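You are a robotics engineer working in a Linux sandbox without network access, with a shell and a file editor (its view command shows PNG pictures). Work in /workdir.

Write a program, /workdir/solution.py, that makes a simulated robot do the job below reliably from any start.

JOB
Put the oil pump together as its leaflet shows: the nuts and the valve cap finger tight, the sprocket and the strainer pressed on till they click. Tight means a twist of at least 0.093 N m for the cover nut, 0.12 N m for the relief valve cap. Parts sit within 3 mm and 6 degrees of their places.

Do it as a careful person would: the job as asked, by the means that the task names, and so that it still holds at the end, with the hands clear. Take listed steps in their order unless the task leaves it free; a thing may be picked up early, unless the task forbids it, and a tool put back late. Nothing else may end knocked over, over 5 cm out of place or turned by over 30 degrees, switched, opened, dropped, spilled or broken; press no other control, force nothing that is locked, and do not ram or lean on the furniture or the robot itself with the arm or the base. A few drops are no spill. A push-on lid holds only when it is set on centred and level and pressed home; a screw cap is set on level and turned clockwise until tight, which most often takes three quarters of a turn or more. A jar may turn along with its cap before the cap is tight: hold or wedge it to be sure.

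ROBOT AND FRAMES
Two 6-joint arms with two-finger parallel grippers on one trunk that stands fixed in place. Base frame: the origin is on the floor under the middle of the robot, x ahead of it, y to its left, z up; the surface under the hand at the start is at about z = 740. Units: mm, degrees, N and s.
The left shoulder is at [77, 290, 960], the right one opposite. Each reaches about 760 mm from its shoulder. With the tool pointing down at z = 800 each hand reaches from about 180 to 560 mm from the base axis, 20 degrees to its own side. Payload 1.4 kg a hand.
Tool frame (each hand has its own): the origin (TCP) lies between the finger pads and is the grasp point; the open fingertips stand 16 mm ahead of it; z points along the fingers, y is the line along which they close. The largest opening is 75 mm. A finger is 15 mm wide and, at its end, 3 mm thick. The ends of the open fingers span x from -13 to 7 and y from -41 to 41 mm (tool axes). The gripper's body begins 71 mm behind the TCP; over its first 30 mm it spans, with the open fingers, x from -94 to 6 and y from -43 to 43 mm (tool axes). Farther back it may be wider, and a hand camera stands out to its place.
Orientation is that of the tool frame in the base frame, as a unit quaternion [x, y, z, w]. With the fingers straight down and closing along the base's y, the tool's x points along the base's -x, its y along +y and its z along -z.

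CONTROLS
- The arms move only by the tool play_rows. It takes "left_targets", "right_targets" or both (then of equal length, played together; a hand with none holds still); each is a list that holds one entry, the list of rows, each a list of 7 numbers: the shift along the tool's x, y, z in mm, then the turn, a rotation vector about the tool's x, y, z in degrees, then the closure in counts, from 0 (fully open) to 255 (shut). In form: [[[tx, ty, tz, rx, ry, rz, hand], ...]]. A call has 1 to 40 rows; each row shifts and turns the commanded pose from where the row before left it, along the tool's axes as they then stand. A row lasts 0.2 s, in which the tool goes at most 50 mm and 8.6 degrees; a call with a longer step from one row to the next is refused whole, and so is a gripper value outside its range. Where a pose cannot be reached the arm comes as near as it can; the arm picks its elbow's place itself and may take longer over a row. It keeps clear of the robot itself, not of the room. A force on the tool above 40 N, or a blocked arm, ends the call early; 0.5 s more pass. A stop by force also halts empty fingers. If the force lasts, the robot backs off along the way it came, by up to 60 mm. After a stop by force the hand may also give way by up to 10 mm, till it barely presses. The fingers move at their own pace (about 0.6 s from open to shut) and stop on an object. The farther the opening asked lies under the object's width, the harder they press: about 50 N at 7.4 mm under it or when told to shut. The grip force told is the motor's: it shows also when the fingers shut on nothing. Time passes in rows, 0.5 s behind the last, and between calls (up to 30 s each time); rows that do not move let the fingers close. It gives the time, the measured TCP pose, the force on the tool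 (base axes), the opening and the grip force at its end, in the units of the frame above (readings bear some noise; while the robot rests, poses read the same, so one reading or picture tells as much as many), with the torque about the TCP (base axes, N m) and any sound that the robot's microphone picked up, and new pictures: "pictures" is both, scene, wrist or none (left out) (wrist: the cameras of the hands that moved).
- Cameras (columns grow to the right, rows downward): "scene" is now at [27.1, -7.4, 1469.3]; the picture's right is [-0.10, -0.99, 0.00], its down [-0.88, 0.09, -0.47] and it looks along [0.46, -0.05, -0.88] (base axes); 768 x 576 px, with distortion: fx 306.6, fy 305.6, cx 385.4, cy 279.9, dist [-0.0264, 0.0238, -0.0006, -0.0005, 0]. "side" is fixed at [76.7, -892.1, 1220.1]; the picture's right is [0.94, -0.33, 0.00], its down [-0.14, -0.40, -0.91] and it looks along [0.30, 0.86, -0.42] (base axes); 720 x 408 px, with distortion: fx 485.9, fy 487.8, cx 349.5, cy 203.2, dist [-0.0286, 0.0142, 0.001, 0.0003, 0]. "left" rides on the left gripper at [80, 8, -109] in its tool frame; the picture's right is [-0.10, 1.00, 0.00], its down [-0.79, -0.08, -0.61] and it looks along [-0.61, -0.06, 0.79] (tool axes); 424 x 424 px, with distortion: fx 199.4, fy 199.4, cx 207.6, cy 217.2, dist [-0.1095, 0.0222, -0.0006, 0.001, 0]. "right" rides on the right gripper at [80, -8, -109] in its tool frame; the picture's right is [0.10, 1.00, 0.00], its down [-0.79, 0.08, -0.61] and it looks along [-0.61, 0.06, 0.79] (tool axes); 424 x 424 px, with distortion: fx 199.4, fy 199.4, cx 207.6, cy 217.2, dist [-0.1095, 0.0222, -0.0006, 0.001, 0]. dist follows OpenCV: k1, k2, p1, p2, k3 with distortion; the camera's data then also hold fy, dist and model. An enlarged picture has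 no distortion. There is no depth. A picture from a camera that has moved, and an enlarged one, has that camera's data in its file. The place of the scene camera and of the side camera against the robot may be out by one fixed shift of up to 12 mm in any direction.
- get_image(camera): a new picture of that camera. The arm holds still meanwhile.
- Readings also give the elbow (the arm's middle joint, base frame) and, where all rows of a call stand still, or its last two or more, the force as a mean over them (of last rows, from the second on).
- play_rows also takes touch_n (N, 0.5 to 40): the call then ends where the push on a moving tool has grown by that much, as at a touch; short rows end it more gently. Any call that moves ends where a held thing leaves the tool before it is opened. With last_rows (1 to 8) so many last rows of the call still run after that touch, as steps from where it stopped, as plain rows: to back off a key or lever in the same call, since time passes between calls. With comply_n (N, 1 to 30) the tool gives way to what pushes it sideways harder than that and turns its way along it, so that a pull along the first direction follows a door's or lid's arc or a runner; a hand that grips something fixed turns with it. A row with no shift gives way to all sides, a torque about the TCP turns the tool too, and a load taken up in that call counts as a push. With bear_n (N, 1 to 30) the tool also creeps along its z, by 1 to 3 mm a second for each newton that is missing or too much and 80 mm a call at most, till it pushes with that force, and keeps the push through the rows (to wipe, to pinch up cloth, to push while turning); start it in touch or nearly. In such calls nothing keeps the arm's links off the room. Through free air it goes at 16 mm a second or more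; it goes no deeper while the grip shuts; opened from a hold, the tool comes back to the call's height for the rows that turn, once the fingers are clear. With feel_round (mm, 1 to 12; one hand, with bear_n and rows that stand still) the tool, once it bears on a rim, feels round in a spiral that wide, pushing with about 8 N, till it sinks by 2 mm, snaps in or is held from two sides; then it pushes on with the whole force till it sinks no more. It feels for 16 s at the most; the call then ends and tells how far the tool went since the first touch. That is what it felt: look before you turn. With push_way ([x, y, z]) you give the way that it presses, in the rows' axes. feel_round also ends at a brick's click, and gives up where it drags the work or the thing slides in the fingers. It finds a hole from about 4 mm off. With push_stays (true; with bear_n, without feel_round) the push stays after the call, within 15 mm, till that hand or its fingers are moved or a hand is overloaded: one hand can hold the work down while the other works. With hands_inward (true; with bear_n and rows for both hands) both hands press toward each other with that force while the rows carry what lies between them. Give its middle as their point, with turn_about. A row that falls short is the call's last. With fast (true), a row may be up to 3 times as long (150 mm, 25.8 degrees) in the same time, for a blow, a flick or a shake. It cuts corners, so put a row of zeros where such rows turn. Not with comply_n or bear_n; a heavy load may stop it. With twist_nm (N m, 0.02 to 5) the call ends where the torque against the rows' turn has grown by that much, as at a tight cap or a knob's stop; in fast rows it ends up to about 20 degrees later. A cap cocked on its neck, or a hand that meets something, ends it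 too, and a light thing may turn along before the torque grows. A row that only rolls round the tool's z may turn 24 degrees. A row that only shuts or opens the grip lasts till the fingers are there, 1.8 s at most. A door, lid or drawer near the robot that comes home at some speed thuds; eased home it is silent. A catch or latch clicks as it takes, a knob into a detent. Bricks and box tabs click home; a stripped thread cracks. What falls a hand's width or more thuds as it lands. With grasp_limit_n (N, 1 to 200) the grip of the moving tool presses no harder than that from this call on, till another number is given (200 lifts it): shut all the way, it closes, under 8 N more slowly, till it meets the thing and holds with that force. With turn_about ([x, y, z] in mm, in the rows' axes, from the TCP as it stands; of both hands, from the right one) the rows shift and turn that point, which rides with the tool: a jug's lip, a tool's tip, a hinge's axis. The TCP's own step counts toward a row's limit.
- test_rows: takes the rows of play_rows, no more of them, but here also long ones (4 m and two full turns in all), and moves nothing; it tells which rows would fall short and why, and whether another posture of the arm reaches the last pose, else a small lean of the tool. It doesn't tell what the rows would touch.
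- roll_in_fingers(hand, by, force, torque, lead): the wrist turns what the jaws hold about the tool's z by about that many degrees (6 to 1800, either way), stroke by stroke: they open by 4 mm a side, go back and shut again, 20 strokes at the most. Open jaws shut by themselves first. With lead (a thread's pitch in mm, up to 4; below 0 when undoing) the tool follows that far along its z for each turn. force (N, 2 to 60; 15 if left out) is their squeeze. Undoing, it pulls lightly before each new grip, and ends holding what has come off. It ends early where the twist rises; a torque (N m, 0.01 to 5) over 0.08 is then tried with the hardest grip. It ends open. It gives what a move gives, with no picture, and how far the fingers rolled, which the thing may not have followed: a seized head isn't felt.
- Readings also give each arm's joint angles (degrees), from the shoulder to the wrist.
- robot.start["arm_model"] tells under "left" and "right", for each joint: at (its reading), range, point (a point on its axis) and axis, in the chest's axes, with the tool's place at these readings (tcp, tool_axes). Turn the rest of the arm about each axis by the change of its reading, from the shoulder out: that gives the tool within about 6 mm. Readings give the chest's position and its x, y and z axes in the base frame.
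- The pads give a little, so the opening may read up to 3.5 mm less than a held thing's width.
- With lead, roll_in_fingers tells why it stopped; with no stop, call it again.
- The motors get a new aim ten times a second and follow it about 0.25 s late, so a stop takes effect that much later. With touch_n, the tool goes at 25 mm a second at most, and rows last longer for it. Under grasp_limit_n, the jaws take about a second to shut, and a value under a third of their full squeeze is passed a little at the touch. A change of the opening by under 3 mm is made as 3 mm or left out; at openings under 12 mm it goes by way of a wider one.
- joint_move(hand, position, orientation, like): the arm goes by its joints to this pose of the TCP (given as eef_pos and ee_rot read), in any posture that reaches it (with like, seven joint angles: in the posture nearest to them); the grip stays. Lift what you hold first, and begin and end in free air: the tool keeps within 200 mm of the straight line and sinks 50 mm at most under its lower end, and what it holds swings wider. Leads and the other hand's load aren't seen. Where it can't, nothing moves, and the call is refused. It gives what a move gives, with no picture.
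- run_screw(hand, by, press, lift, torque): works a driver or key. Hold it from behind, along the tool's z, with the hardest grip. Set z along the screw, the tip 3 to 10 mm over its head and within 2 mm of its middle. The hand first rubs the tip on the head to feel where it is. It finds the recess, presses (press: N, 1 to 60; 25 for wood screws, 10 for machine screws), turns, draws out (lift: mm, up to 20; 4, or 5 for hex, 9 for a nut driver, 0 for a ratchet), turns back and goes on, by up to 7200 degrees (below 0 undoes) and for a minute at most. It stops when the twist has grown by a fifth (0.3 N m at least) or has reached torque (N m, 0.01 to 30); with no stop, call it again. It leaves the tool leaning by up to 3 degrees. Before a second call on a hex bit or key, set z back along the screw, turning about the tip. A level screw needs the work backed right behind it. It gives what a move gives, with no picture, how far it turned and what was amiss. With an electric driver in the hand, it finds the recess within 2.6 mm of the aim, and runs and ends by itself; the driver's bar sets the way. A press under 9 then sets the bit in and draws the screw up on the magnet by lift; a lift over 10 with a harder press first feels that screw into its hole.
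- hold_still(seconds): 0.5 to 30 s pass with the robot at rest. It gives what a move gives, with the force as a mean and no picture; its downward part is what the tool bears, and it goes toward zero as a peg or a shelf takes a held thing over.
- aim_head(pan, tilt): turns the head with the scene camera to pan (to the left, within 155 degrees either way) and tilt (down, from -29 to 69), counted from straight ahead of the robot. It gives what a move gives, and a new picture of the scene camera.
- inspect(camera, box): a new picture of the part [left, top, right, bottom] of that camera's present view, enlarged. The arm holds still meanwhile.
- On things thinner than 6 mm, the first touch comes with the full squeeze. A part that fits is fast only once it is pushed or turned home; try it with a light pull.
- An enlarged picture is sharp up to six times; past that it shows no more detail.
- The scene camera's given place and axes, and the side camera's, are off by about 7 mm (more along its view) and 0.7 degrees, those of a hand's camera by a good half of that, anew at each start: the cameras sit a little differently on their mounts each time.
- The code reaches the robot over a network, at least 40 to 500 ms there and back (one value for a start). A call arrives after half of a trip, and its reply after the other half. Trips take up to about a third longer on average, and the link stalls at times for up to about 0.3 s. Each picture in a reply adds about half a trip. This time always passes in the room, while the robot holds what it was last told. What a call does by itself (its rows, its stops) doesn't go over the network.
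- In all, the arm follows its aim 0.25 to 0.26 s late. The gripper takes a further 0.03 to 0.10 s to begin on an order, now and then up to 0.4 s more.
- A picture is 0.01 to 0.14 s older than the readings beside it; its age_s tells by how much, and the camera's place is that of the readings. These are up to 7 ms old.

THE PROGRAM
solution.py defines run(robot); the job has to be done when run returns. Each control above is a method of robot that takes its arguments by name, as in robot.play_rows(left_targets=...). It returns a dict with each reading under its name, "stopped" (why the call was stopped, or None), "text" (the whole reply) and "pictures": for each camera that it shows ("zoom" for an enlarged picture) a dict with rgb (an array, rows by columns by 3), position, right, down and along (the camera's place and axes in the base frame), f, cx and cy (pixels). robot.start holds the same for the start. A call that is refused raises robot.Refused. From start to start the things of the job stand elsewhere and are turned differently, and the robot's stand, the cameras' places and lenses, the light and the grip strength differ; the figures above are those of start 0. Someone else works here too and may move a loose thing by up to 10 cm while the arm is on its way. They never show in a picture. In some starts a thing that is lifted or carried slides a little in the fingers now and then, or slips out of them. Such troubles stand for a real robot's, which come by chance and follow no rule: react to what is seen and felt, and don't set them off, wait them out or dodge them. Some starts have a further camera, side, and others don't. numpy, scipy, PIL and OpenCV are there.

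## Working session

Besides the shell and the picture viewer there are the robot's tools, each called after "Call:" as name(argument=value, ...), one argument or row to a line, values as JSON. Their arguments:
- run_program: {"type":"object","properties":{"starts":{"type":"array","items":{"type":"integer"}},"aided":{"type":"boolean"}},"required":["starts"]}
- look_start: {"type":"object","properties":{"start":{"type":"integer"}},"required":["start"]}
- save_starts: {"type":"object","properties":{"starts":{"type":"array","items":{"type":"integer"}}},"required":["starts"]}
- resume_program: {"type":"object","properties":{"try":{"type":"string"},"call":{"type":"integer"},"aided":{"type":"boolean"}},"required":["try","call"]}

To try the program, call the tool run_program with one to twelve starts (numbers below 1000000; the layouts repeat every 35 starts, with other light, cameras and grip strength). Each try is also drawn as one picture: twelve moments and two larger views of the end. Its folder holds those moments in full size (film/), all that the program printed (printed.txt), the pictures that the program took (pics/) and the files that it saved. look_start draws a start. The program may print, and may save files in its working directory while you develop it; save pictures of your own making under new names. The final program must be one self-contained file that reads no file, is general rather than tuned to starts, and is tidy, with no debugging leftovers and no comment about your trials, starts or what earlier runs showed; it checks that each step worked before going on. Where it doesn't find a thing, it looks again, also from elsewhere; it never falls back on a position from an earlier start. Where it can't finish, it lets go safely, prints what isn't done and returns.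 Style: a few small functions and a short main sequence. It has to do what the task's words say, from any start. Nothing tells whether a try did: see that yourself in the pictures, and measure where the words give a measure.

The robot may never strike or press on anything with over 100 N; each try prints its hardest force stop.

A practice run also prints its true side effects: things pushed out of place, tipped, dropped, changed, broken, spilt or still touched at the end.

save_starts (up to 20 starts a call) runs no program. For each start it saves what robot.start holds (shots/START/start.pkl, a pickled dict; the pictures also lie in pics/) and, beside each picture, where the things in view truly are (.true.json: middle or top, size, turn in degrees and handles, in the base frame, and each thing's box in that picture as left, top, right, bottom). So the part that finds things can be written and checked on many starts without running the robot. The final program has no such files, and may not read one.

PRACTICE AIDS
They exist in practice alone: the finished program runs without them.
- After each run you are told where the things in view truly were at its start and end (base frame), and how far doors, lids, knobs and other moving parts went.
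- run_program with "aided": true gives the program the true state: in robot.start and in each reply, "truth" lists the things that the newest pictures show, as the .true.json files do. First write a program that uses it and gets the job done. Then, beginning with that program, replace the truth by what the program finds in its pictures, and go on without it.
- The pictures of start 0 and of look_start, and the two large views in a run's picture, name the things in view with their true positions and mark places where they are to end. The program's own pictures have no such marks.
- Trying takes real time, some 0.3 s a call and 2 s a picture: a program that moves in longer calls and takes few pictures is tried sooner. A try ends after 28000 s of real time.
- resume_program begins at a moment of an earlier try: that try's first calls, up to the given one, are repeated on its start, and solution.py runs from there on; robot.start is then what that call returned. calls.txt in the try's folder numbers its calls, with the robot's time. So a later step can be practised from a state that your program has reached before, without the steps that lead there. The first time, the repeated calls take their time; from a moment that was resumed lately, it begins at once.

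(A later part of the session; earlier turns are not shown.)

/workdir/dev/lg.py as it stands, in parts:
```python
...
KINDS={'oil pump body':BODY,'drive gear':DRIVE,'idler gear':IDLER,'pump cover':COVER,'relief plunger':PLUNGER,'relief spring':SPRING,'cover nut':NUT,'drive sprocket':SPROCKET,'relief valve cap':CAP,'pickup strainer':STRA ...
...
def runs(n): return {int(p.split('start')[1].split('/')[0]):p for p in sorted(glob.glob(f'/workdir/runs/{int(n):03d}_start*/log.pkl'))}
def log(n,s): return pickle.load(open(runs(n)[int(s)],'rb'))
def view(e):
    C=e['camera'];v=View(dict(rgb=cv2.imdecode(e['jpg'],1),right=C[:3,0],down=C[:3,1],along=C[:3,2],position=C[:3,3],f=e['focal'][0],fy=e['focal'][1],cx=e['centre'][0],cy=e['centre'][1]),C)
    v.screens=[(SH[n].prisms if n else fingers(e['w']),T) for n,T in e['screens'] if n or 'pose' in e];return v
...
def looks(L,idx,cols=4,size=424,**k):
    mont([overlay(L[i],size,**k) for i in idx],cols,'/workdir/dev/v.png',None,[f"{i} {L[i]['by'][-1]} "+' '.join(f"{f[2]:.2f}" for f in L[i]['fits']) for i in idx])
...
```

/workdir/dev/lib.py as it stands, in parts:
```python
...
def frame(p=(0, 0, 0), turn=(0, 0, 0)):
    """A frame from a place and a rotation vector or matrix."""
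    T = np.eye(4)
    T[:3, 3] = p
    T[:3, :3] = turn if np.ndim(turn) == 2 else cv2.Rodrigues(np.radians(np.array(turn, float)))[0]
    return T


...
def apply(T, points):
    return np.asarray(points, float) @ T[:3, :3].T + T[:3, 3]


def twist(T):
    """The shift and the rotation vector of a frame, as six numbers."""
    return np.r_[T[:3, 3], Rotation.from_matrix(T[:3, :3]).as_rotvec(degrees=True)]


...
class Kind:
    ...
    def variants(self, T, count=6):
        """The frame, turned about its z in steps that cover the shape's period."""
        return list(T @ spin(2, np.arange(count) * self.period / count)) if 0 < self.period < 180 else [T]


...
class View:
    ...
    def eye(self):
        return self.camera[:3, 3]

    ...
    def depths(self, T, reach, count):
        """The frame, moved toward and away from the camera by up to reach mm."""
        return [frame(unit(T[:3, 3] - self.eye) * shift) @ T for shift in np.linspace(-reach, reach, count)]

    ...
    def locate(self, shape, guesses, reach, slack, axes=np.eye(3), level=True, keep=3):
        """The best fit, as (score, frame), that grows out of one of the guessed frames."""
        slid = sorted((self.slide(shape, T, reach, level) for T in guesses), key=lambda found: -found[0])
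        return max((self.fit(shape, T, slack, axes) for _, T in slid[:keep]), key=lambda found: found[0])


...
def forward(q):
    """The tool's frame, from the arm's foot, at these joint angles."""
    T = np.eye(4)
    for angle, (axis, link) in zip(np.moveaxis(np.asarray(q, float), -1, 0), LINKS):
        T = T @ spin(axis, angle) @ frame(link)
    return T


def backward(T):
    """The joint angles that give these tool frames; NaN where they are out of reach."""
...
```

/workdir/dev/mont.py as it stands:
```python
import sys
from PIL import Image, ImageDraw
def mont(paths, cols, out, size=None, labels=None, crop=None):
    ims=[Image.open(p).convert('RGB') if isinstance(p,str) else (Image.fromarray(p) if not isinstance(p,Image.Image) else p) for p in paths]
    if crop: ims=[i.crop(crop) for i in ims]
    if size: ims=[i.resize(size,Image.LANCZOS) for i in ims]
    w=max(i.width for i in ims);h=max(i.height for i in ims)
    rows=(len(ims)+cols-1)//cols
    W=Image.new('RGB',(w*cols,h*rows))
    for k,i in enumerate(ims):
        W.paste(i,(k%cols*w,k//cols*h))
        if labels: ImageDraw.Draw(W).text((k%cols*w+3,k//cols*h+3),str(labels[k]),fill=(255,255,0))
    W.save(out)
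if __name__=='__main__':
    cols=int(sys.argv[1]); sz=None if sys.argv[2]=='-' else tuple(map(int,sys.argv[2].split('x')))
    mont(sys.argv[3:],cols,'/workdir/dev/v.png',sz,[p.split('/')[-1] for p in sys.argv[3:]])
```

View /workdir/dev/v.png

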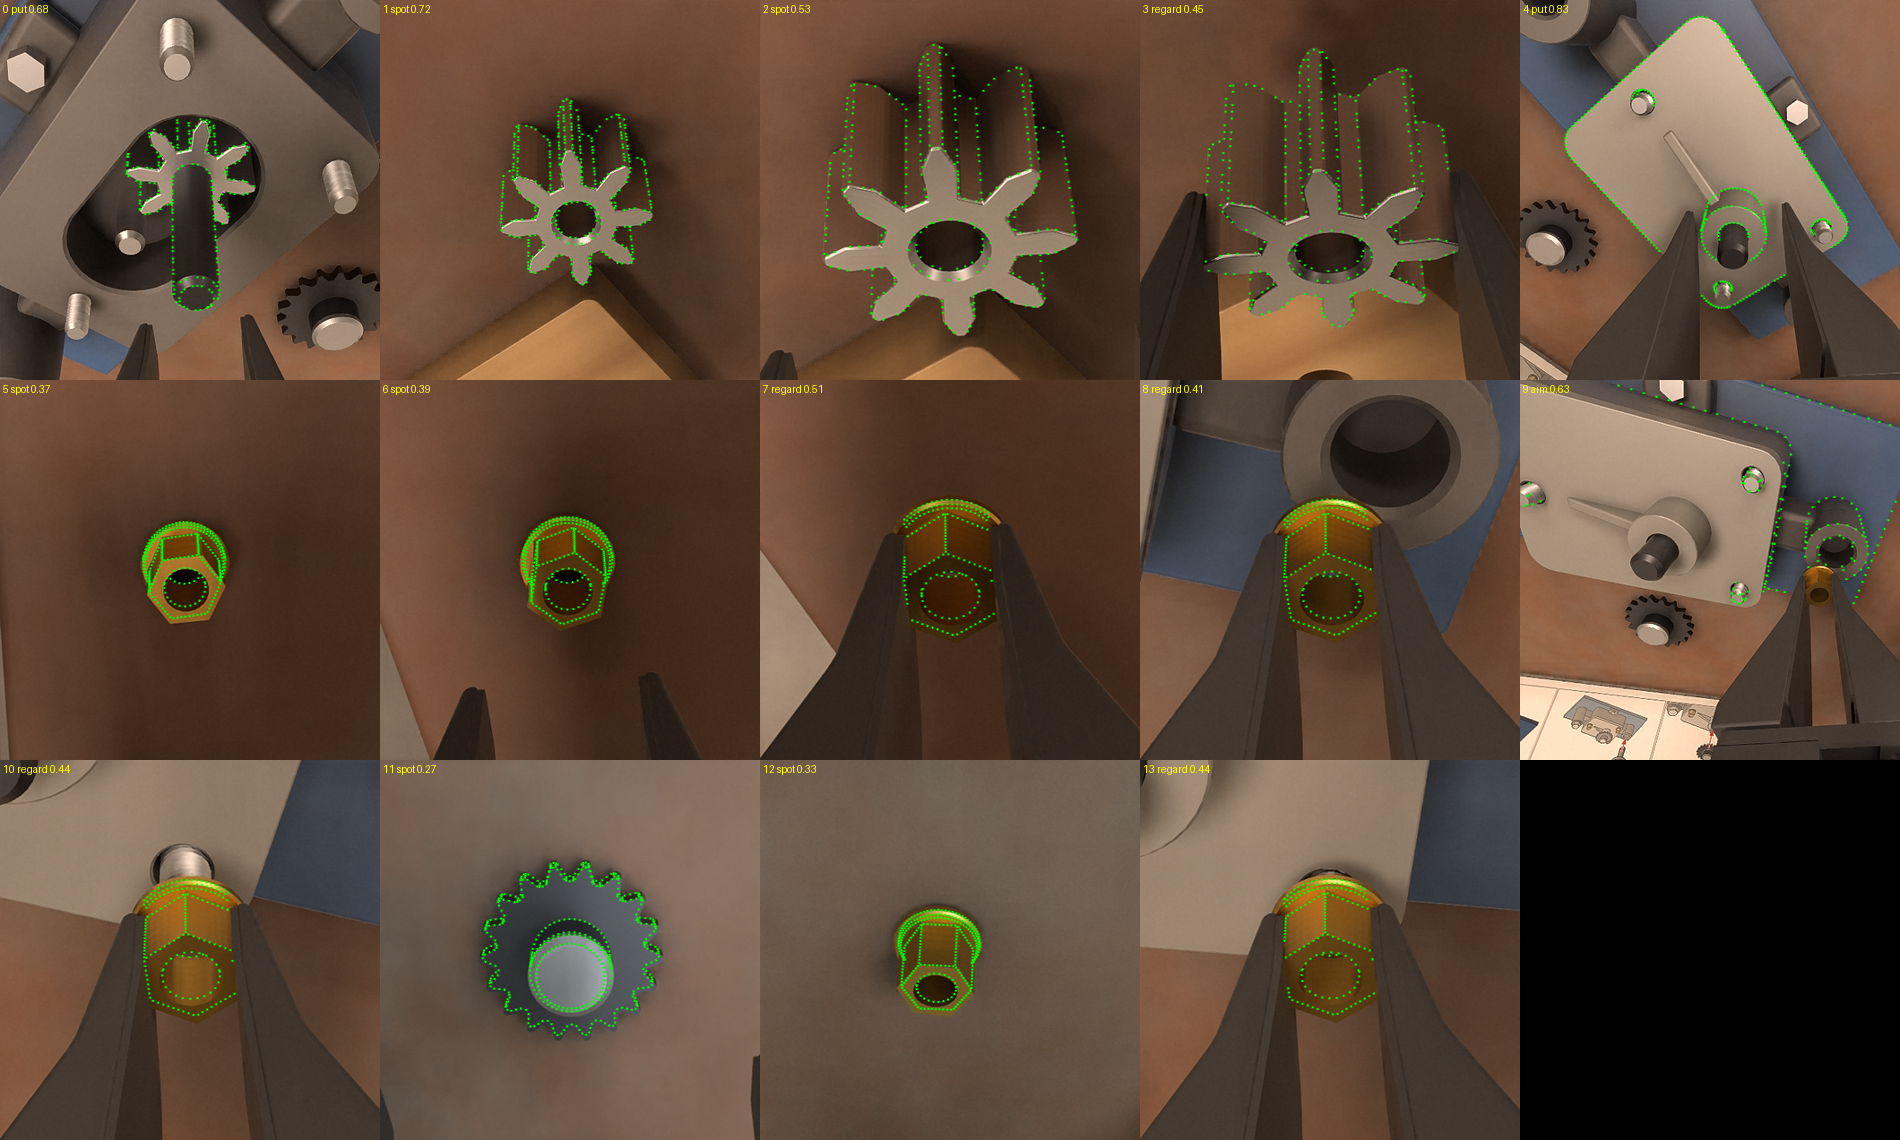

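```bash
cd /workdir/dev; export OPENBLAS_NUM_THREADS=1; cat > free.py <<'E'
from lg import *
out=[]
for s in runs(sys.argv[1]):
    L=log(sys.argv[1],s);B=[e for e in L if e['tag']=='bench'][0]
    for i,e in enumerate(L):
        if e['tag']=='look' and e['by'][-1] in('spot','regard'):
            n,G,sc,T=e['fits'][0];v=view(e);K=KINDS[n]
            s2,T2=v.locate(K.shape,[g for d in v.depths(T,14,7) for g in K.variants(d,3)],8,(15,15,15,1,1,15),level=False,keep=4)
            c=apply(T2,(0,0,0));t=min((t for t in B['truth'] if t['name']==n),key=lambda t:norm(t['centre'][:2]-c[:2]))
            print(s,i,n[-8:],e['by'][-1],'%.2f>%.2f'%(sc,s2),'dist %.0f'%norm(v.eye-c),'deep %.1f%%'%(100*(norm(v.eye-c)/norm(v.eye-T[:3,3])-1)),c-(*t['centre'][:2],740) if e['by'][-1]=='spot' else (inv(e['pose'])@T2)[:3,3]-(inv(e['pose'])@T)[:3,3])
            e['fits']=[(n,T,s2,T2)]
            if s in(13,28): out.append(e)
out=[e for e in out if e['fits'][0][0]!='x'][:]
looks(out,[i for i in range(len(out)) if i not in(3,4,9,10,17,18,23,24)][:24],6,315)
E
python3 free.py 14
```

```text
13 46  plunger spot 0.48>0.73 dist 224 deep -3.5% [-2.2 -2.7  8. ]
13 49  plunger spot 0.41>0.76 dist 175 deep -3.9% [-2.6 -3.   6.8]
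13 55  plunger regard 0.41>0.77 dist 146 deep -4.1% [ 2.8 -0.4 -5.6]
13 57  plunger regard 0.44>0.79 dist 146 deep -4.0% [ 2.7 -0.4 -5.4]
13 61  plunger regard 0.45>0.66 dist 144 deep -4.8% [ 4.1 -0.  -6.1]
13 73  plunger regard 0.47>0.61 dist 144 deep -4.7% [ 3.7 -0.3 -6.2]
13 83 f spring spot 0.74>0.73 dist 249 deep -0.7% [ 2.6 -2.1  1.7]
13 86 f spring spot 0.67>0.69 dist 197 deep -0.4% [ 2.9 -1.   0.8]
13 94 f spring regard 0.65>0.65 dist 165 deep 0.0% [ 0. -0.  0.]
13 96 f spring regard 0.70>0.65 dist 164 deep -0.2% [ 0.2  0.  -0.3]
13 100 f spring regard 0.63>0.63 dist 165 deep -0.1% [ 0.1 -0.  -0.2]
13 120 f spring regard 0.41>0.48 dist 175 deep 6.0% [-6.1  0.1  7.8]
13 129 alve cap spot 0.60>0.72 dist 204 deep -1.8% [ 2.3 -0.2  3. ]
13 132 alve cap spot 0.47>0.80 dist 173 deep -2.0% [2.8 0.9 2.6]
19 46 ive gear spot 0.59>0.70 dist 280 deep 1.3% [ 3.2 -0.1 -3.3]
19 49 ive gear spot 0.57>0.61 dist 227 deep 0.6% [ 2.1 -0.3 -1.2]
19 57 ive gear regard 0.58>0.64 dist 202 deep 0.6% [-0.2 -0.1  1.2]
19 59 ive gear regard 0.58>0.59 dist 202 deep 0.6% [-0.2  0.1  1.1]
19 65 ive gear regard 0.60>0.61 dist 201 deep 0.5% [-0.1  0.   1. ]
19 80 ive gear regard 0.37>0.44 dist 202 deep 0.9% [-0.2  0.2  1.9]
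19 89 ler gear spot 0.72>0.72 dist 229 deep 0.2% [ 0.2  1.3 -0.5]
19 92 ler gear spot 0.53>0.54 dist 184 deep -0.3% [0.  0.8 0.4]
19 99 ler gear regard 0.45>0.51 dist 160 deep -0.8% [ 0.6  0.1 -1.1]
19 109 mp cover spot 0.83>0.83 dist 241 deep -0.2% [-2.3  1.4  0.4]
19 112 mp cover spot 0.80>0.83 dist 196 deep -0.2% [-2.1  1.9  0.4]
19 118 mp cover regard 0.71>0.81 dist 164 deep -0.4% [ 0.1  0.1 -0.6]
19 120 mp cover regard 0.71>0.79 dist 164 deep -0.4% [ 0.1  0.1 -0.6]
19 124 mp cover regard 0.69>0.79 dist 164 deep -0.4% [ 0.1  0.1 -0.6]
19 147 mp cover regard 0.71>0.71 dist 165 deep 0.0% [-0. -0.  0.]
19 156 over nut spot 0.37>0.74 dist 197 deep -8.2% [-1.6  6.7 16.3]
19 159 over nut spot 0.39>0.76 dist 180 deep -8.2% [-0.4  6.6 14.6]
19 166 over nut regard 0.51>0.60 dist 142 deep -8.1% [  6.7   0.6 -10.6]
19 168 over nut regard 0.41>0.57 dist 142 deep -8.2% [  6.7   0.6 -10.7]
19 173 over nut regard 0.44>0.52 dist 142 deep -8.1% [  6.7   0.6 -10.6]
19 188 over nut regard 0.44>0.55 dist 142 deep -8.0% [  6.6   0.7 -10.4]
28 46 strainer spot 0.45>0.73 dist 252 deep -1.0% [-2.3 -2.5  2.3]
28 49 strainer spot 0.34>0.62 dist 208 deep -1.7% [-3.6 -4.   2.5]
28 58  plunger spot 0.57>0.72 dist 215 deep -1.9% [-1.3 -2.2  3.6]
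28 61  plunger spot 0.53>0.73 dist 173 deep -2.2% [-1.7 -2.8  2.9]
28 70  plunger regard 0.34>0.59 dist 154 deep -2.7% [ 2.8 -0.2 -3.3]
28 72  plunger regard 0.30>0.54 dist 155 deep -2.0% [ 2.   0.2 -2.5]
28 76  plunger regard 0.34>0.57 dist 154 deep -2.2% [ 2.   0.2 -2.8]
28 91  plunger regard 0.48>0.56 dist 156 deep -0.5% [ 0.5 -0.1 -0.6]
28 100 f spring spot 0.44>0.63 dist 219 deep 3.8% [ 5.4 -3.7 -5.9]
28 103 f spring spot 0.35>0.56 dist 186 deep 4.1% [ 4.9 -3.1 -4.6]
28 112 f spring regard 0.44>0.50 dist 165 deep 3.5% [-2.4  0.   5. ]
28 114 f spring regard 0.45>0.56 dist 165 deep 2.5% [-1.8  0.2  3.6]
28 118 f spring regard 0.42>0.52 dist 165 deep 2.6% [-1.8 -0.   3.7]
28 134 f spring regard 0.27>0.31 dist 176 deep 9.7% [-9.5  0.8 12.5]
28 143 alve cap spot 0.67>0.68 dist 223 deep -0.6% [-4.4 -0.   1.3]
28 146 alve cap spot 0.59>0.66 dist 184 deep -0.8% [-4.9  0.5  1.4]
28 153 alve cap regard 0.66>0.69 dist 159 deep -0.5% [ 0.3 -0.1 -0.7]
28 155 alve cap regard 0.72>0.73 dist 159 deep -0.4% [ 0.3 -0.1 -0.6]
28 159 alve cap regard 0.67>0.72 dist 159 deep -0.3% [ 0.2 -0.  -0.4]
28 177 alve cap regard 0.68>0.70 dist 159 deep -0.6% [ 0.4 -0.  -0.8]
32 46 ive gear spot 0.39>0.51 dist 292 deep 2.3% [-2.1 -0.9 -6.4]
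32 49 ive gear spot 0.36>0.46 dist 242 deep 2.5% [-2.4 -0.4 -5.6]
32 57 ive gear regard 0.39>0.47 dist 211 deep 1.5% [-0.3 -0.1  3.2]
32 59 ive gear regard 0.43>0.50 dist 211 deep 1.5% [-0.4 -0.   3.2]
32 66 ive gear regard 0.52>0.57 dist 210 deep 1.0% [-0.5 -0.   2.1]
32 82 ive gear regard 0.36>0.40 dist 210 deep 1.1% [-0.3  0.   2.4]
32 91 mp cover spot 0.82>0.82 dist 236 deep 0.2% [-0.   1.9 -0.4]
32 94 mp cover spot 0.84>0.84 dist 189 deep -0.1% [-0.3  2.4  0.2]
32 100 mp cover regard 0.81>0.81 dist 159 deep -0.3% [ 0.1  0.2 -0.5]
32 102 mp cover regard 0.76>0.75 dist 159 deep -0.3% [ 0.1  0.2 -0.5]
32 106 mp cover regard 0.74>0.73 dist 159 deep -0.3% [ 0.1  0.1 -0.5]
32 128 mp cover regard 0.69>0.74 dist 160 deep -0.2% [ 0.   0.1 -0.3]
32 137 sprocket spot 0.27>0.70 dist 219 deep -4.3% [-0.5 -0.8  9.4]
32 147 over nut spot 0.33>0.77 dist 177 deep -9.0% [-10.9   1.2  12.2]
```

View /workdir/dev/v.png

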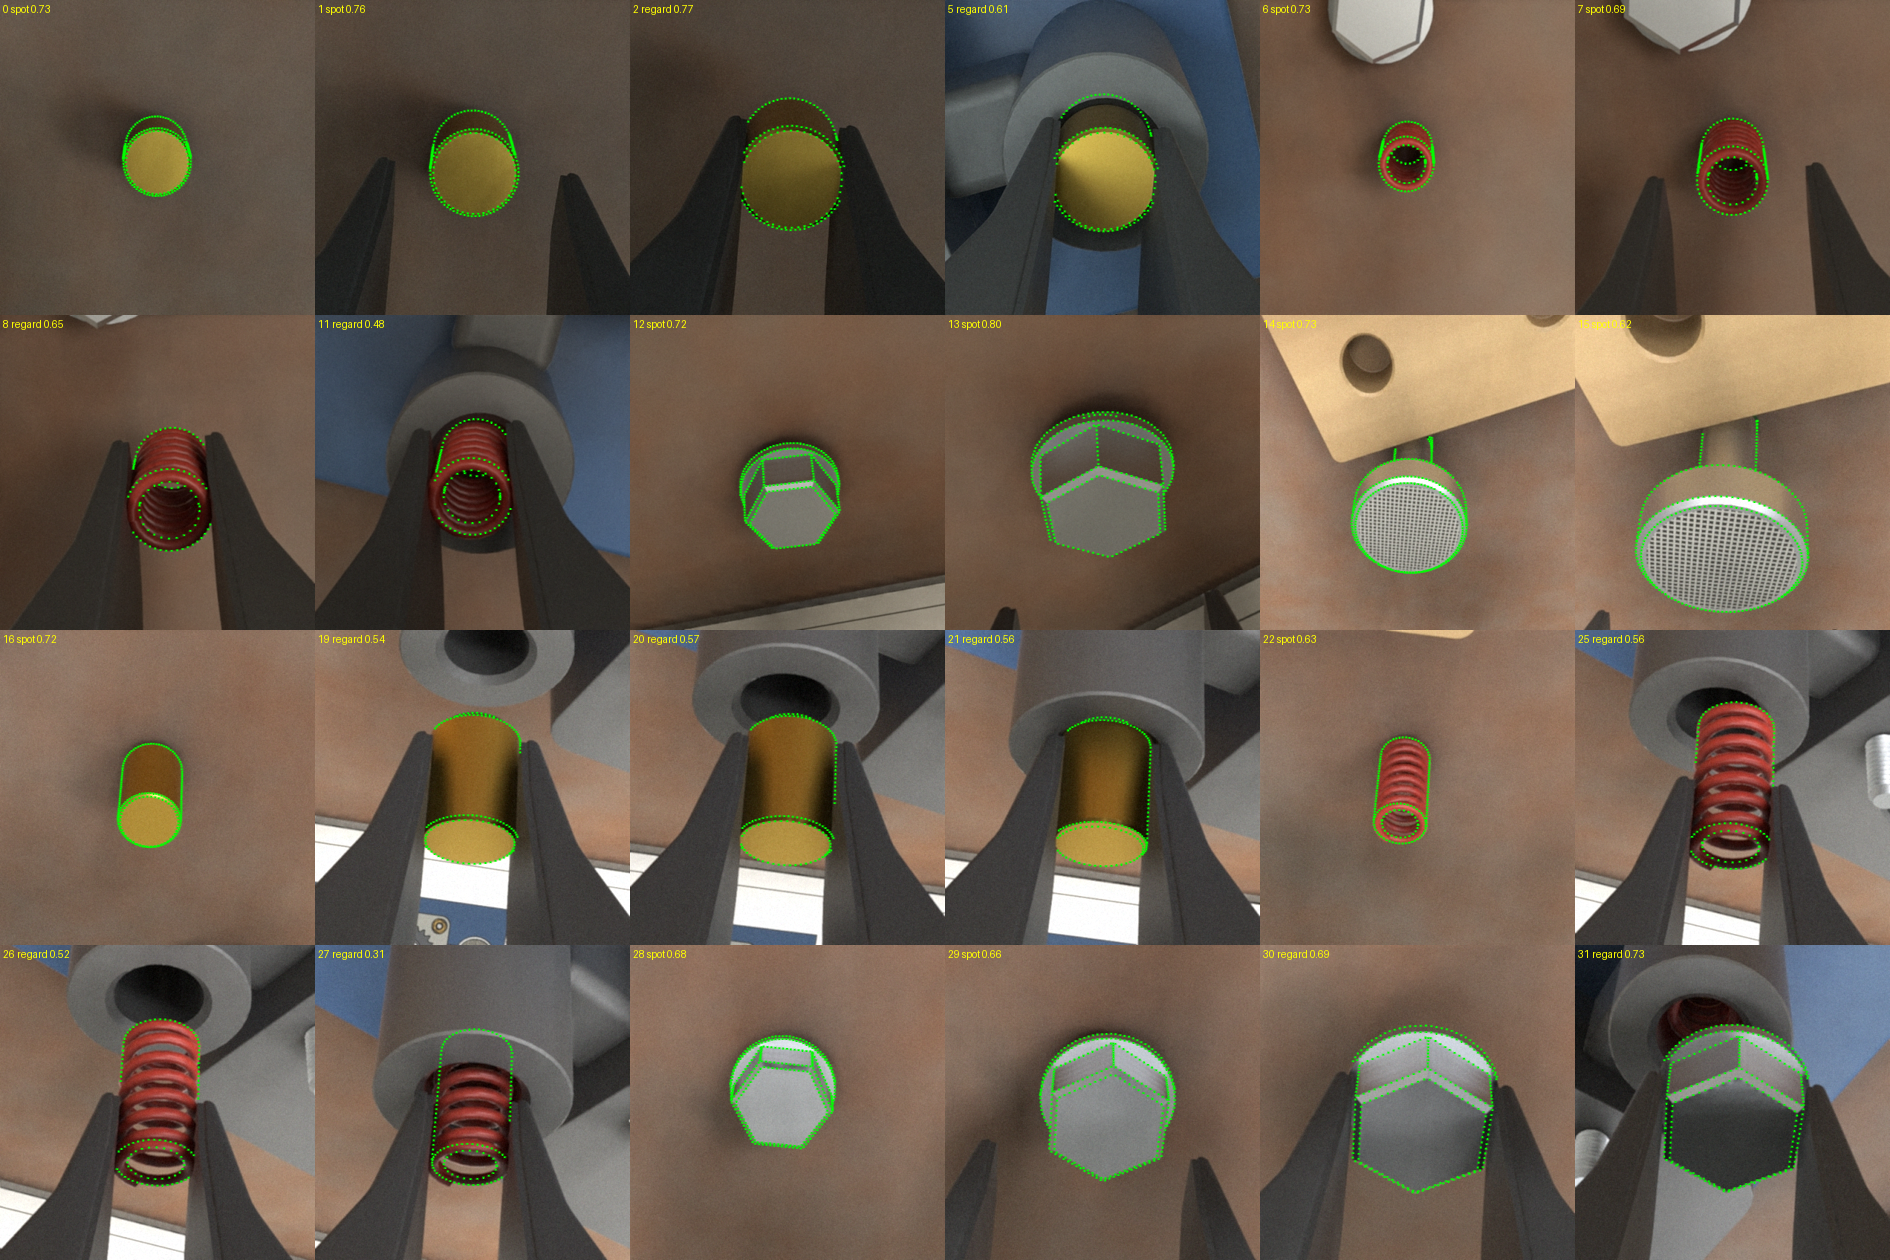

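```bash
cd /workdir/dev; python3 lg.py t 14 28 58 72 | cut -c1-200;  python3 lg.py t 14 28 100 114 | cut -c1-200; python3 lg.py t 14 13 83 97 | cut -c1-200; python3 lg.py t 14 13 132 139 | cut -c1-200; python3 lg.py t 14 28 169 206 | grep -v LOOK | cut -c1-220; cat > stiff.py <<'E'
from lg import *
np.set_printoptions(precision=2)
R=[]
for s in runs(14):
  for e in log(14,s):
    if e['tag']=='move' and 'aim' in e and not e['stopped'] and 'bear_n' not in e['opt']:
        q=e['q'];T=forward(q);a=backward(e['aim'])
        J=np.array([twist(frame(-T[:3,3])@forward(q+.01*d)@inv(T)@frame(T[:3,3]))/.01 for d in np.eye(6)])
        tau=J[:,:3]@e['F']/1000*57.3+J[:,3:]@e['M']
        if norm(e['F'])>4: print(s,np.array(e['F']),'tau',tau,'dq',q-a,'dx',T[:3,3]-e['aim'][:3,3])
E
python3 stiff.py
```

```text
58 LOOK spot [('relief plunger', 0.57, '[ 0.8 -1.6  0.  -0.  -0.1  2.7]')]
59 r take/slide/slide [ 623.  -183.4  790.3] err [0.2 1.2 0.9] F [0.  0.1 0.6] Mz -0.02 w 75.1  
60 r bring/take/open_to [ 622.4 -183.6  788.5] F [-2.3 -1.6  0.3] Mz -0.02 w 25.4  
61 LOOK spot [('relief plunger', 0.53, '[-0.1 -0.3  0.  -0.2  0.3  2.4]')]
62 r descend/slide/slide [ 623.1 -183.3  777. ] err [0.3 1.6 1.5] F [-0.2 -0.2  0. ] Mz -0.03 w 25.4  
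63 r descend/slide/slide [ 622.3 -184.7  763.1] err [-0.4  0.2 -0.4] F [ 0.  -0.7  0.1] Mz -0.01 w 25.4  
64 r descend/slide/slide [ 621.3 -185.5  759. ] err [-1.4 -0.6 -0.5] F [-6.1 -0.9  0.6] Mz -0.05 w 25.4  
65 r descend/slide/slide [ 623.6 -185.1  757.8] err [ 0.8 -0.2 -1.7] F [-8.1 -0.5  0.6] Mz 0.0 w 25.4  
66 r descend/slide/slide [ 624.1 -184.5  758.6] err [ 1.4  0.4 -0.9] F [ 0.4 -0.7 -0.2] Mz -0.02 w 25.4  
67 r descend/slide/slide [ 618.8 -185.8  753.4] err [-3.9 -0.9 -6. ] F [1.4 0.4 0.1] Mz -0.03 w 25.4  
68 r bring/take/open_to [ 618.8 -185.4  753.5] F [ 1.4  0.3 -0.6] Mz -0.04 w 14.8  
69 r sink/slide/slide [ 618.1 -184.6  781.9] err [-0.7  0.8 -1.6] F [ 5.   0.7 -0.7] Mz 0.01 w 14.8  
70 LOOK regard [('relief plunger', 0.34, '[ 0.4  0.9  0.9  0.2 -2.2  1.6]')]
71 r bring/hover/travel [ 480.7 -146.1  847.1] F [ 0.   0.1 -0.6] Mz 0.03 w 14.8  
100 LOOK spot [('relief spring', 0.44, '[ -0.   -4.   -0.    0.    0.1 -13. ]')]
101 r take/slide/slide [ 601.5 -242.1  796.1] err [ 1.5 -0.1  2.7] F [-0.4  0.2 -0.4] Mz 0.0 w 75.1  
102 r bring/take/open_to [ 601.2 -242.1  792.9] F [ 0.2  0.2 -0.4] Mz -0.01 w 24.3  
103 LOOK spot [('relief spring', 0.35, '[-0.8 -0.1 -0.  -0.1  0.4 -5. ]')]
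104 r descend/slide/slide [ 598.8 -242.7  780.9] err [-0.5 -0.5  1.4] F [ 3.2 -0.1  0.6] Mz 0.07 w 24.3  
105 r descend/slide/slide [ 599.6 -242.1  768.9] err [ 0.3 -0.   1.5] F [0.6 0.  0.6] Mz 0.05 w 24.3  
106 r descend/slide/slide [ 598.3 -242.1  762.4] err [-1.   0.1 -1.1] F [-0.5 -1.  -0.3] Mz 0.01 w 24.3  
107 r descend/slide/slide [ 598.4 -242.1  762.4] err [-0.9  0.1 -1.1] F [-1.3 -0.5  0.4] Mz 0.05 w 24.3  
108 r descend/slide/slide [ 600.3 -242.1  762.8] err [ 1.   0.1 -0.6] F [-2.2 -1.6 -0.1] Mz 0.02 w 24.3  
109 r descend/slide/slide [ 600.3 -242.   762.8] err [ 1.   0.2 -0.6] F [-0.4 -0.3 -0.3] Mz 0.02 w 24.3  
110 r bring/take/open_to [ 599.5 -242.2  762.6] F [ 0.9 -0.1  0.7] Mz -0.01 w 13.0  
111 r sink/slide/slide [ 597.8 -243.2  784. ] err [-1.8 -1.  -8.6] F [ 0.   0.3 -0.6] Mz -0.03 w 13.0  
112 LOOK regard [('relief spring', 0.44, '[ 0.8 -0.1  0.9  0.2 -1.1 -0.6]')]
113 r bring/hover/travel [ 479.2 -143.3  839.2] F [ 0.3 -0.6 -0.3] Mz -0.01 w 13.0  
83 LOOK spot [('relief spring', 0.74, '[ 2.6 -2.   0.   0.4 -0.4 -4.6]')]
84 l take/slide/slide [577.7 115.6 791.7] err [ 0.1 -0.4 -0.4] F [-7.6  0.9  0. ] Mz 0.04 w 75.0  
85 l bring/take/open_to [576.6 115.5 790.1] F [-1.9 -0.2 -0.1] Mz 0.01 w 24.5  
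86 LOOK spot [('relief spring', 0.67, '[ 0.1  0.9 -0.   0.3 -0.1  0.3]')]
87 l descend/slide/slide [578.6 115.4 781.2] err [ 0.9 -1.5  3.2] F [-2.1  0.   0.9] Mz -0.01 w 24.5  
88 l descend/slide/slide [576.6 117.7 763.1] err [-1.1  0.8 -3. ] F [-7.1  0.4  0.1] Mz 0.02 w 24.5  
89 l descend/slide/slide [577.3 115.8 762.3] err [-0.4 -1.1  0.2] F [-4.9  0.4  0.7] Mz -0.05 w 24.5  
90 l descend/slide/slide [578.6 116.3 763.4] err [ 0.9 -0.5  1.3] F [ 6.1 -1.2 -0.9] Mz -0.01 w 24.5  
91 l descend/slide/slide [577.7 116.8 760.1] err [ 0.  -0.1 -2. ] F [-7.6  0.2  1.1] Mz 0.0 w 24.5  
92 l bring/take/open_to [575.8 117.4 756.3] F [1.6 0.  0.7] Mz 0.0 w 13.0  
93 l sink/slide/slide [575.2 117.6 782.8] err [-0.6  0.1 -3.6] F [ 0.6 -0.1  0.3] Mz 0.02 w 13.0  
94 LOOK regard [('relief spring', 0.65, '[-2.   2.2  0.7  0.8  0.9  0.7]')]
95 l bring/hover/travel [407.4 124.1 850.5] F [ 0.4 -0.3  0.6] Mz 0.03 w 13.0  
96 LOOK regard [('relief spring', 0.7, '[-0.1 -0.   0.  -0.3 -0.  -0.2]')]
132 LOOK spot [('relief valve cap', 0.47, '[ 0.2  0.   0.   0.2 -0.1 -0. ]')]
133 l descend/slide/slide [583.7  79.9 776.1] err [ 0.  -0.5  2.1] F [ 0.8 -0.1 -0.1] Mz 0.02 w 32.8  
134 l descend/slide/slide [584.4  81.1 765.3] err [0.7 0.7 3.4] F [-0.1 -0.1  1. ] Mz 0.02 w 32.8  
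135 l descend/slide/slide [585.   80.6 758.6] err [1.4 0.2 0.7] F [ 0.8 -1.   1. ] Mz 0.03 w 32.8  
136 l descend/slide/slide [582.8  80.9 755.3] err [-0.8  0.5 -2.6] F [ 0.9 -0.5 -0.1] Mz 0.01 w 32.8  
137 l descend/slide/slide [582.8  80.3 756.5] err [-0.8 -0.1 -1.4] F [-2.1  0.4  0.6] Mz 0.0 w 32.8  
138 l bring/take/open_to [583.   80.  756.6] F [ 0.5 -0.3  0.4] Mz -0.01 w 25.0  
169 r sink/slide/slide [ 488.  -141.   829.6] err [1.2 0.3 5.1] F [0.2 0.  0.2] Mz 0.03 w 23.9  
170   try: at [92.1  2.3 74.1] tilt 0.6 yaw -30 F [0.2, 0.0, 0.2] Mz 0.03 w 23.9  
171 r put/bear [ 486.  -143.2  825.7] F [ 0.6 -0.7  3.6] Mz 0.02 w 23.9  
172   bear: at [94.5  0.4 70.2] tilt 0.4 yaw -30 F [0.6, -0.7, 3.6] Mz 0.02 w 23.9  
173 r put/bear [ 486.  -143.2  825.4] F [0.8 0.5 5.6] Mz 0.0 w 23.9  
174   bear10: at [94.5  0.4 69.9] tilt 0.5 yaw -30 F [0.8, 0.5, 5.6] Mz 0.0 w 23.9  
175 r put/bear [ 486.5 -143.6  823.8] F [ 0.1 -1.2 10.7] Mz 0.04 w 23.9  
176   turn 120: at [95.1  0.4 68.4] tilt 0.7 yaw -149 F [0.1, -1.2, 10.7] Mz 0.04 w 23.9  
178   end: at [95.   0.3 68.4] tilt 0.7 yaw -150 F [0.1, -1.2, 10.7] Mz 0.04 w 23.9  
179 r put/let_go/open_to [ 486.4 -143.6  824.6] F [0.1 0.5 0. ] Mz -0.02 w 33.8  
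180 r sink/slide/slide [ 488.6 -142.3  818. ] err [  2.1   1.3 -41.7] F [-0.6 -0.2  0.3] Mz -0.01 w 33.8 stopped in row 2 (right hand): the force on the tool passed its limit at 40 N (the reading {'stops so far': '1, the
182   seen 0.78 [  95.4   -0.1   70.6   -0.     0.1 -149.5]
183   strokes right 180 lean 8
184 r put/open_to [ 488.6 -142.2  817.9] F [ 0.4 -0.7  0.3] Mz -0.02 w 33.8  {'stops so far': '1, the hardest at 40 N'}
185 r put/hover/travel [ 485.7 -147.7  847.6] F [0.6 1.1 0.8] Mz -0.01 w 33.8  {'stops so far': '1, the hardest at 40 N'}
186 r descend/slide/slide [ 486.5 -143.5  841.4] err [0.6 0.8 2.3] F [ 0.9 -0.2 -0.3] Mz -0.01 w 33.8  {'stops so far': '1, the hardest at 40 N'}
187 r descend/slide/slide [ 487.3 -142.2  833.5] err [1.4 2.1 3.4] F [ 0.8  0.8 -0.1] Mz -0.04 w 33.8  {'stops so far': '1, the hardest at 40 N'}
188 r descend/slide/slide [ 486.  -143.8  828.6] err [0.1 0.5 1.6] F [-0.6 -0.1 -0.1] Mz -0.01 w 33.8  {'stops so far': '1, the hardest at 40 N'}
189 r put/open_to [ 486.2 -144.   828.5] F [0.2 1.1 1.5] Mz 0.0 w 23.9  {'stops so far': '1, the hardest at 40 N'}
190 r put/bear [ 486.2 -143.8  826.1] F [-3.6 -1.5  9.4] Mz 0.06 w 23.9  {'stops so far': '1, the hardest at 40 N'}
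191   stroke 129 total 129: at [94.3  0.4 68.3] tilt 0.8 yaw 82 F [-3.6, -1.5, 9.4] Mz 0.06 w 23.9  {'stops so far': '1, the hardest at 40 N'}
192 r put/open_to [ 486.4 -143.6  827.7] F [ 0.6 -0.8  0.9] Mz 0.0 w 33.8  {'stops so far': '1, the hardest at 40 N'}
194   seen 0.77 [94.4 -0.1 70.3 -0.1 -0.1 81.8] exp yaw 82
195 r put [ 486.2 -147.1  795.8] F [-0.7 -0.8 -0.6] Mz 0.0 w 34.2  {'stops so far': '1, the hardest at 40 N'}
196 r put/slide/slide [ 485.  -145.5  821.5] err [-0.9 -1.3 -5.2] F [ 0.2 -0.4  0.3] Mz 0.0 w 33.8  {'stops so far': '1, the hardest at 40 N'}
197 r put/open_to [ 485.6 -145.4  821.4] F [-0.2 -1.1 -0.4] Mz 0.0 w 25.4  {'stops so far': '1, the hardest at 40 N'}
198 r put/bear [ 485.3 -141.4  818.6] F [-1.6 -0.4 11.3] Mz 0.03 w 25.4  {'stops so far': '1, the hardest at 40 N'}
199   stroke -179 total -50: at [93.7 -1.  67.5] tilt 1.1 yaw -99 F [-1.6, -0.4, 11.3] Mz 0.03 w 25.4  {'stops so far': '1, the hardest at 40 N'}
200 r put/open_to [ 485.5 -140.9  820.1] F [-0.4 -0.3 -0.5] Mz 0.0 w 34.4  {'stops so far': '1, the hardest at 40 N'}
201 r put [ 485.7 -145.8  791.6] F [-4.6  0.7  0.5] Mz -0.39 w 34.4  {'stops so far': '1, the hardest at 40 N'}
202 r put/slide/slide [ 485.6 -146.8  808.5] err [ -0.3  -2.5 -18.3] F [-1.2 -0.3 -1.8] Mz -0.04 w 34.6 stopped in row 4 (right hand): the held thing left the tool; the commanded pose is now the {'stops so far': '1, the 
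203 r put/open_to [ 486.4 -146.   807.8] F [ 0.3  0.6 -0.6] Mz 0.06 w 33.5  {'stops so far': '1, the hardest at 40 N'}
204 r put/bear [ 486.2 -145.3  807.7] F [-1.6  0.6 -0.4] Mz -0.23 w 33.5 stopped in row 2 (right hand): the torque grew by the amount asked; the commanded pose is  {'stops so far': '1, the hardest at 40 N'}
205   stroke 1 total -49: at [94.7 -0.3 70.2] tilt 0.2 yaw -100 F [-1.6, 0.6, -0.4] Mz -0.23 w 33.5 stopped in row 2 (right hand): the torque grew by the amount asked; the commanded pose is now the measured one {'stops s
13 [-2.3  3.5 -0.7] tau [ 0.38  0.46  1.21  0.85  0.23 -0.16] dq [-0.08 -0.5   0.54 -0.32  0.06 -0.38] dx [-1.04  0.47  1.03]
13 [ 5.4  4.3 -0.6] tau [-0.82 -0.42 -1.44 -1.49  0.15  0.29] dq [ 0.05  0.24  1.   -0.52  0.54 -0.11] dx [-1.28 -2.34 -7.77]
13 [-7.6  0.9  0. ] tau [-0.86  1.15  1.76  1.63  0.08  0.31] dq [ 0.23 -0.16 -0.29  0.18  0.   -0.04] dx [1.66 1.86 2.75]
13 [-7.1  0.4  0.1] tau [-1.04  1.22  1.76  1.52  0.12  0.3 ] dq [ 0.11 -0.07 -0.18  0.33 -0.05 -0.34] dx [0.42 1.14 1.32]
13 [-4.9  0.4  0.7] tau [-0.73  0.54  1.08  1.06  0.15  0.26] dq [-0.01 -0.06 -0.26  0.36 -0.08 -0.05] dx [0.04 0.06 1.54]
13 [ 6.1 -1.2 -0.9] tau [ 0.46 -0.66 -1.34 -1.32 -0.1  -0.26] dq [-0.04 -0.23 -0.19  0.19 -0.03 -0.13] dx [ 0.86 -0.42  2.85]
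13 [-7.6  0.2  1.1] tau [-1.26  0.83  1.65  1.63  0.25  0.33] dq [-0.07  0.39 -1.03  0.65 -0.1  -0.19] dx [ 0.92 -0.51  0.87]
13 [ 2.7 -0.2  4.7] tau [ 0.4  -2.02 -1.82 -0.46  0.34 -0.11] dq [ 0.31 -1.2  -0.57  1.69  0.01  0.15] dx [ 0.69  1.97 10.2 ]
13 [-0.8  2.   6.2] tau [ 0.53 -2.08 -0.82  0.4   0.24  0.08] dq [ 0.38 -1.82 -0.76  2.47  0.6   0.27] dx [ 0.32  1.1  16.01]
13 [-0.2  4.8 11.9] tau [ 1.65 -4.13 -1.95  0.52  0.4   0.06] dq [ 0.05 -0.72 -0.09  0.69  0.1  -0.29] dx [-0.06  0.02  5.3 ]
13 [0.5 2.2 8.3] tau [ 0.8  -2.85 -1.51  0.31  0.51 -0.  ] dq [-0.18 -0.68  0.4  -1.27  0.47 -0.64] dx [ 3.44 -3.28  3.3 ]
13 [ 4.6 -2.3 -1.3] tau [-0.17 -0.12 -1.02 -1.11  0.03  0.04] dq [-0.83  2.17  0.33 -1.77 -1.27 -0.09] dx [ -1.89  -4.12 -20.95]
19 [-4.3  3.5 -2.1] tau [ 0.    1.31  1.92  1.33  0.01 -0.02] dq [ 0.06 -0.03  0.98  0.04 -0.07 -0.12] dx [-3.15  3.22 -4.28]
19 [-4.1  3.5 -0.4] tau [ 0.07  0.64  1.54  1.26  0.03 -0.03] dq [ 0.29  0.05  0.95 -0.44  0.13 -0.02] dx [-0.86  3.34 -4.69]
19 [1.1 0.3 4.2] tau [ 0.43 -2.19 -1.41 -0.33 -0.05  0.02] dq [-0.01 -0.5  -0.8   2.45 -1.14 -0.02] dx [-2.47  4.87  6.01]
19 [1.5 1.6 7.4] tau [ 0.98 -2.91 -1.43  0.4   0.08 -0.06] dq [ 0.03 -0.53 -0.1   0.46  0.11  0.27] dx [-0.23  0.06  4.8 ]
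19 [-3.4  3.2  2.9] tau [ 0.17 -0.66  0.67  1.05 -0.    0.16] dq [-0.46  0.02  0.73 -1.68  0.24  0.37] dx [-0.63 -4.84 -2.9 ]
19 [ 1.8 -3.6  0.3] tau [ 0.01 -0.84 -1.51 -0.89 -0.07  0.11] dq [  0.37  -0.24  -1.3    0.81   0.71 -10.57] dx [-4.46 -1.49  5.86]
28 [ 4.1 -0.8  1.5] tau [ 0.61 -1.04 -1.33 -0.98 -0.06  0.15] dq [ 0.06 -0.52  0.42 -0.06 -0.21 -0.06] dx [-0.23  1.31  2.28]
28 [ 5.3 -1.3 -0.5] tau [-0.05 -0.22 -1.24 -1.25  0.05  0.04] dq [-0.14  0.45 -0.17  0.2   0.11 -0.12] dx [-1.15 -1.49 -3.26]
28 [-6.1 -0.9  0.6] tau [ 0.16  0.84  1.56  1.43 -0.06  0.11] dq [-0.01 -0.56  0.27  0.36  0.35  0.3 ] dx [-0.78 -1.03  3.6 ]
28 [-8.1 -0.5  0.6] tau [ 0.68  1.17  2.03  1.83 -0.12  0.07] dq [-0.01 -0.31  0.18  0.08  0.48  0.39] dx [ 0.02 -1.23  1.93]
28 [ 5.   0.7 -0.7] tau [-0.19 -0.45 -1.12 -1.15  0.07 -0.06] dq [ 0.09  0.3   0.71 -0.23  0.3   0.07] dx [-3.16 -0.59 -6.41]
28 [-1.3  0.2  4.4] tau [ 0.31 -1.69 -0.78  0.09 -0.08 -0.  ] dq [-0.   -0.98 -0.46  1.21  0.49  0.03] dx [ 0.58 -1.32  8.5 ]
28 [-1.6 -0.8 10.8] tau [-0.07 -4.28 -2.3  -0.07  0.17 -0.09] dq [ 0.13 -0.42 -0.32  0.75  0.21  0.32] dx [-0.41  0.57  4.  ]
28 [-4.6  0.7  0.5] tau [ 0.63 -0.76 -0.01 -0.19  0.01  0.46] dq [ 0.28  3.16  0.63 -3.61  0.05  4.46] dx [ -0.26   2.46 -27.01]
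28 [ 4.6  2.1 -0.4] tau [ 0.17 -0.44 -1.44 -1.23 -0.07  0.21] dq [ -0.25   2.39  -3.59  -2.3    1.02 -30.66] dx [ 1.4   0.87 -2.9 ]
32 [ 0.2 -0.6 -4. ] tau [-0.16  0.87  0.59 -0.11 -0.06 -0.  ] dq [-0.14  0.77  0.61 -0.52  0.03 -0.09] dx [-4.18 -1.55 -4.99]
```

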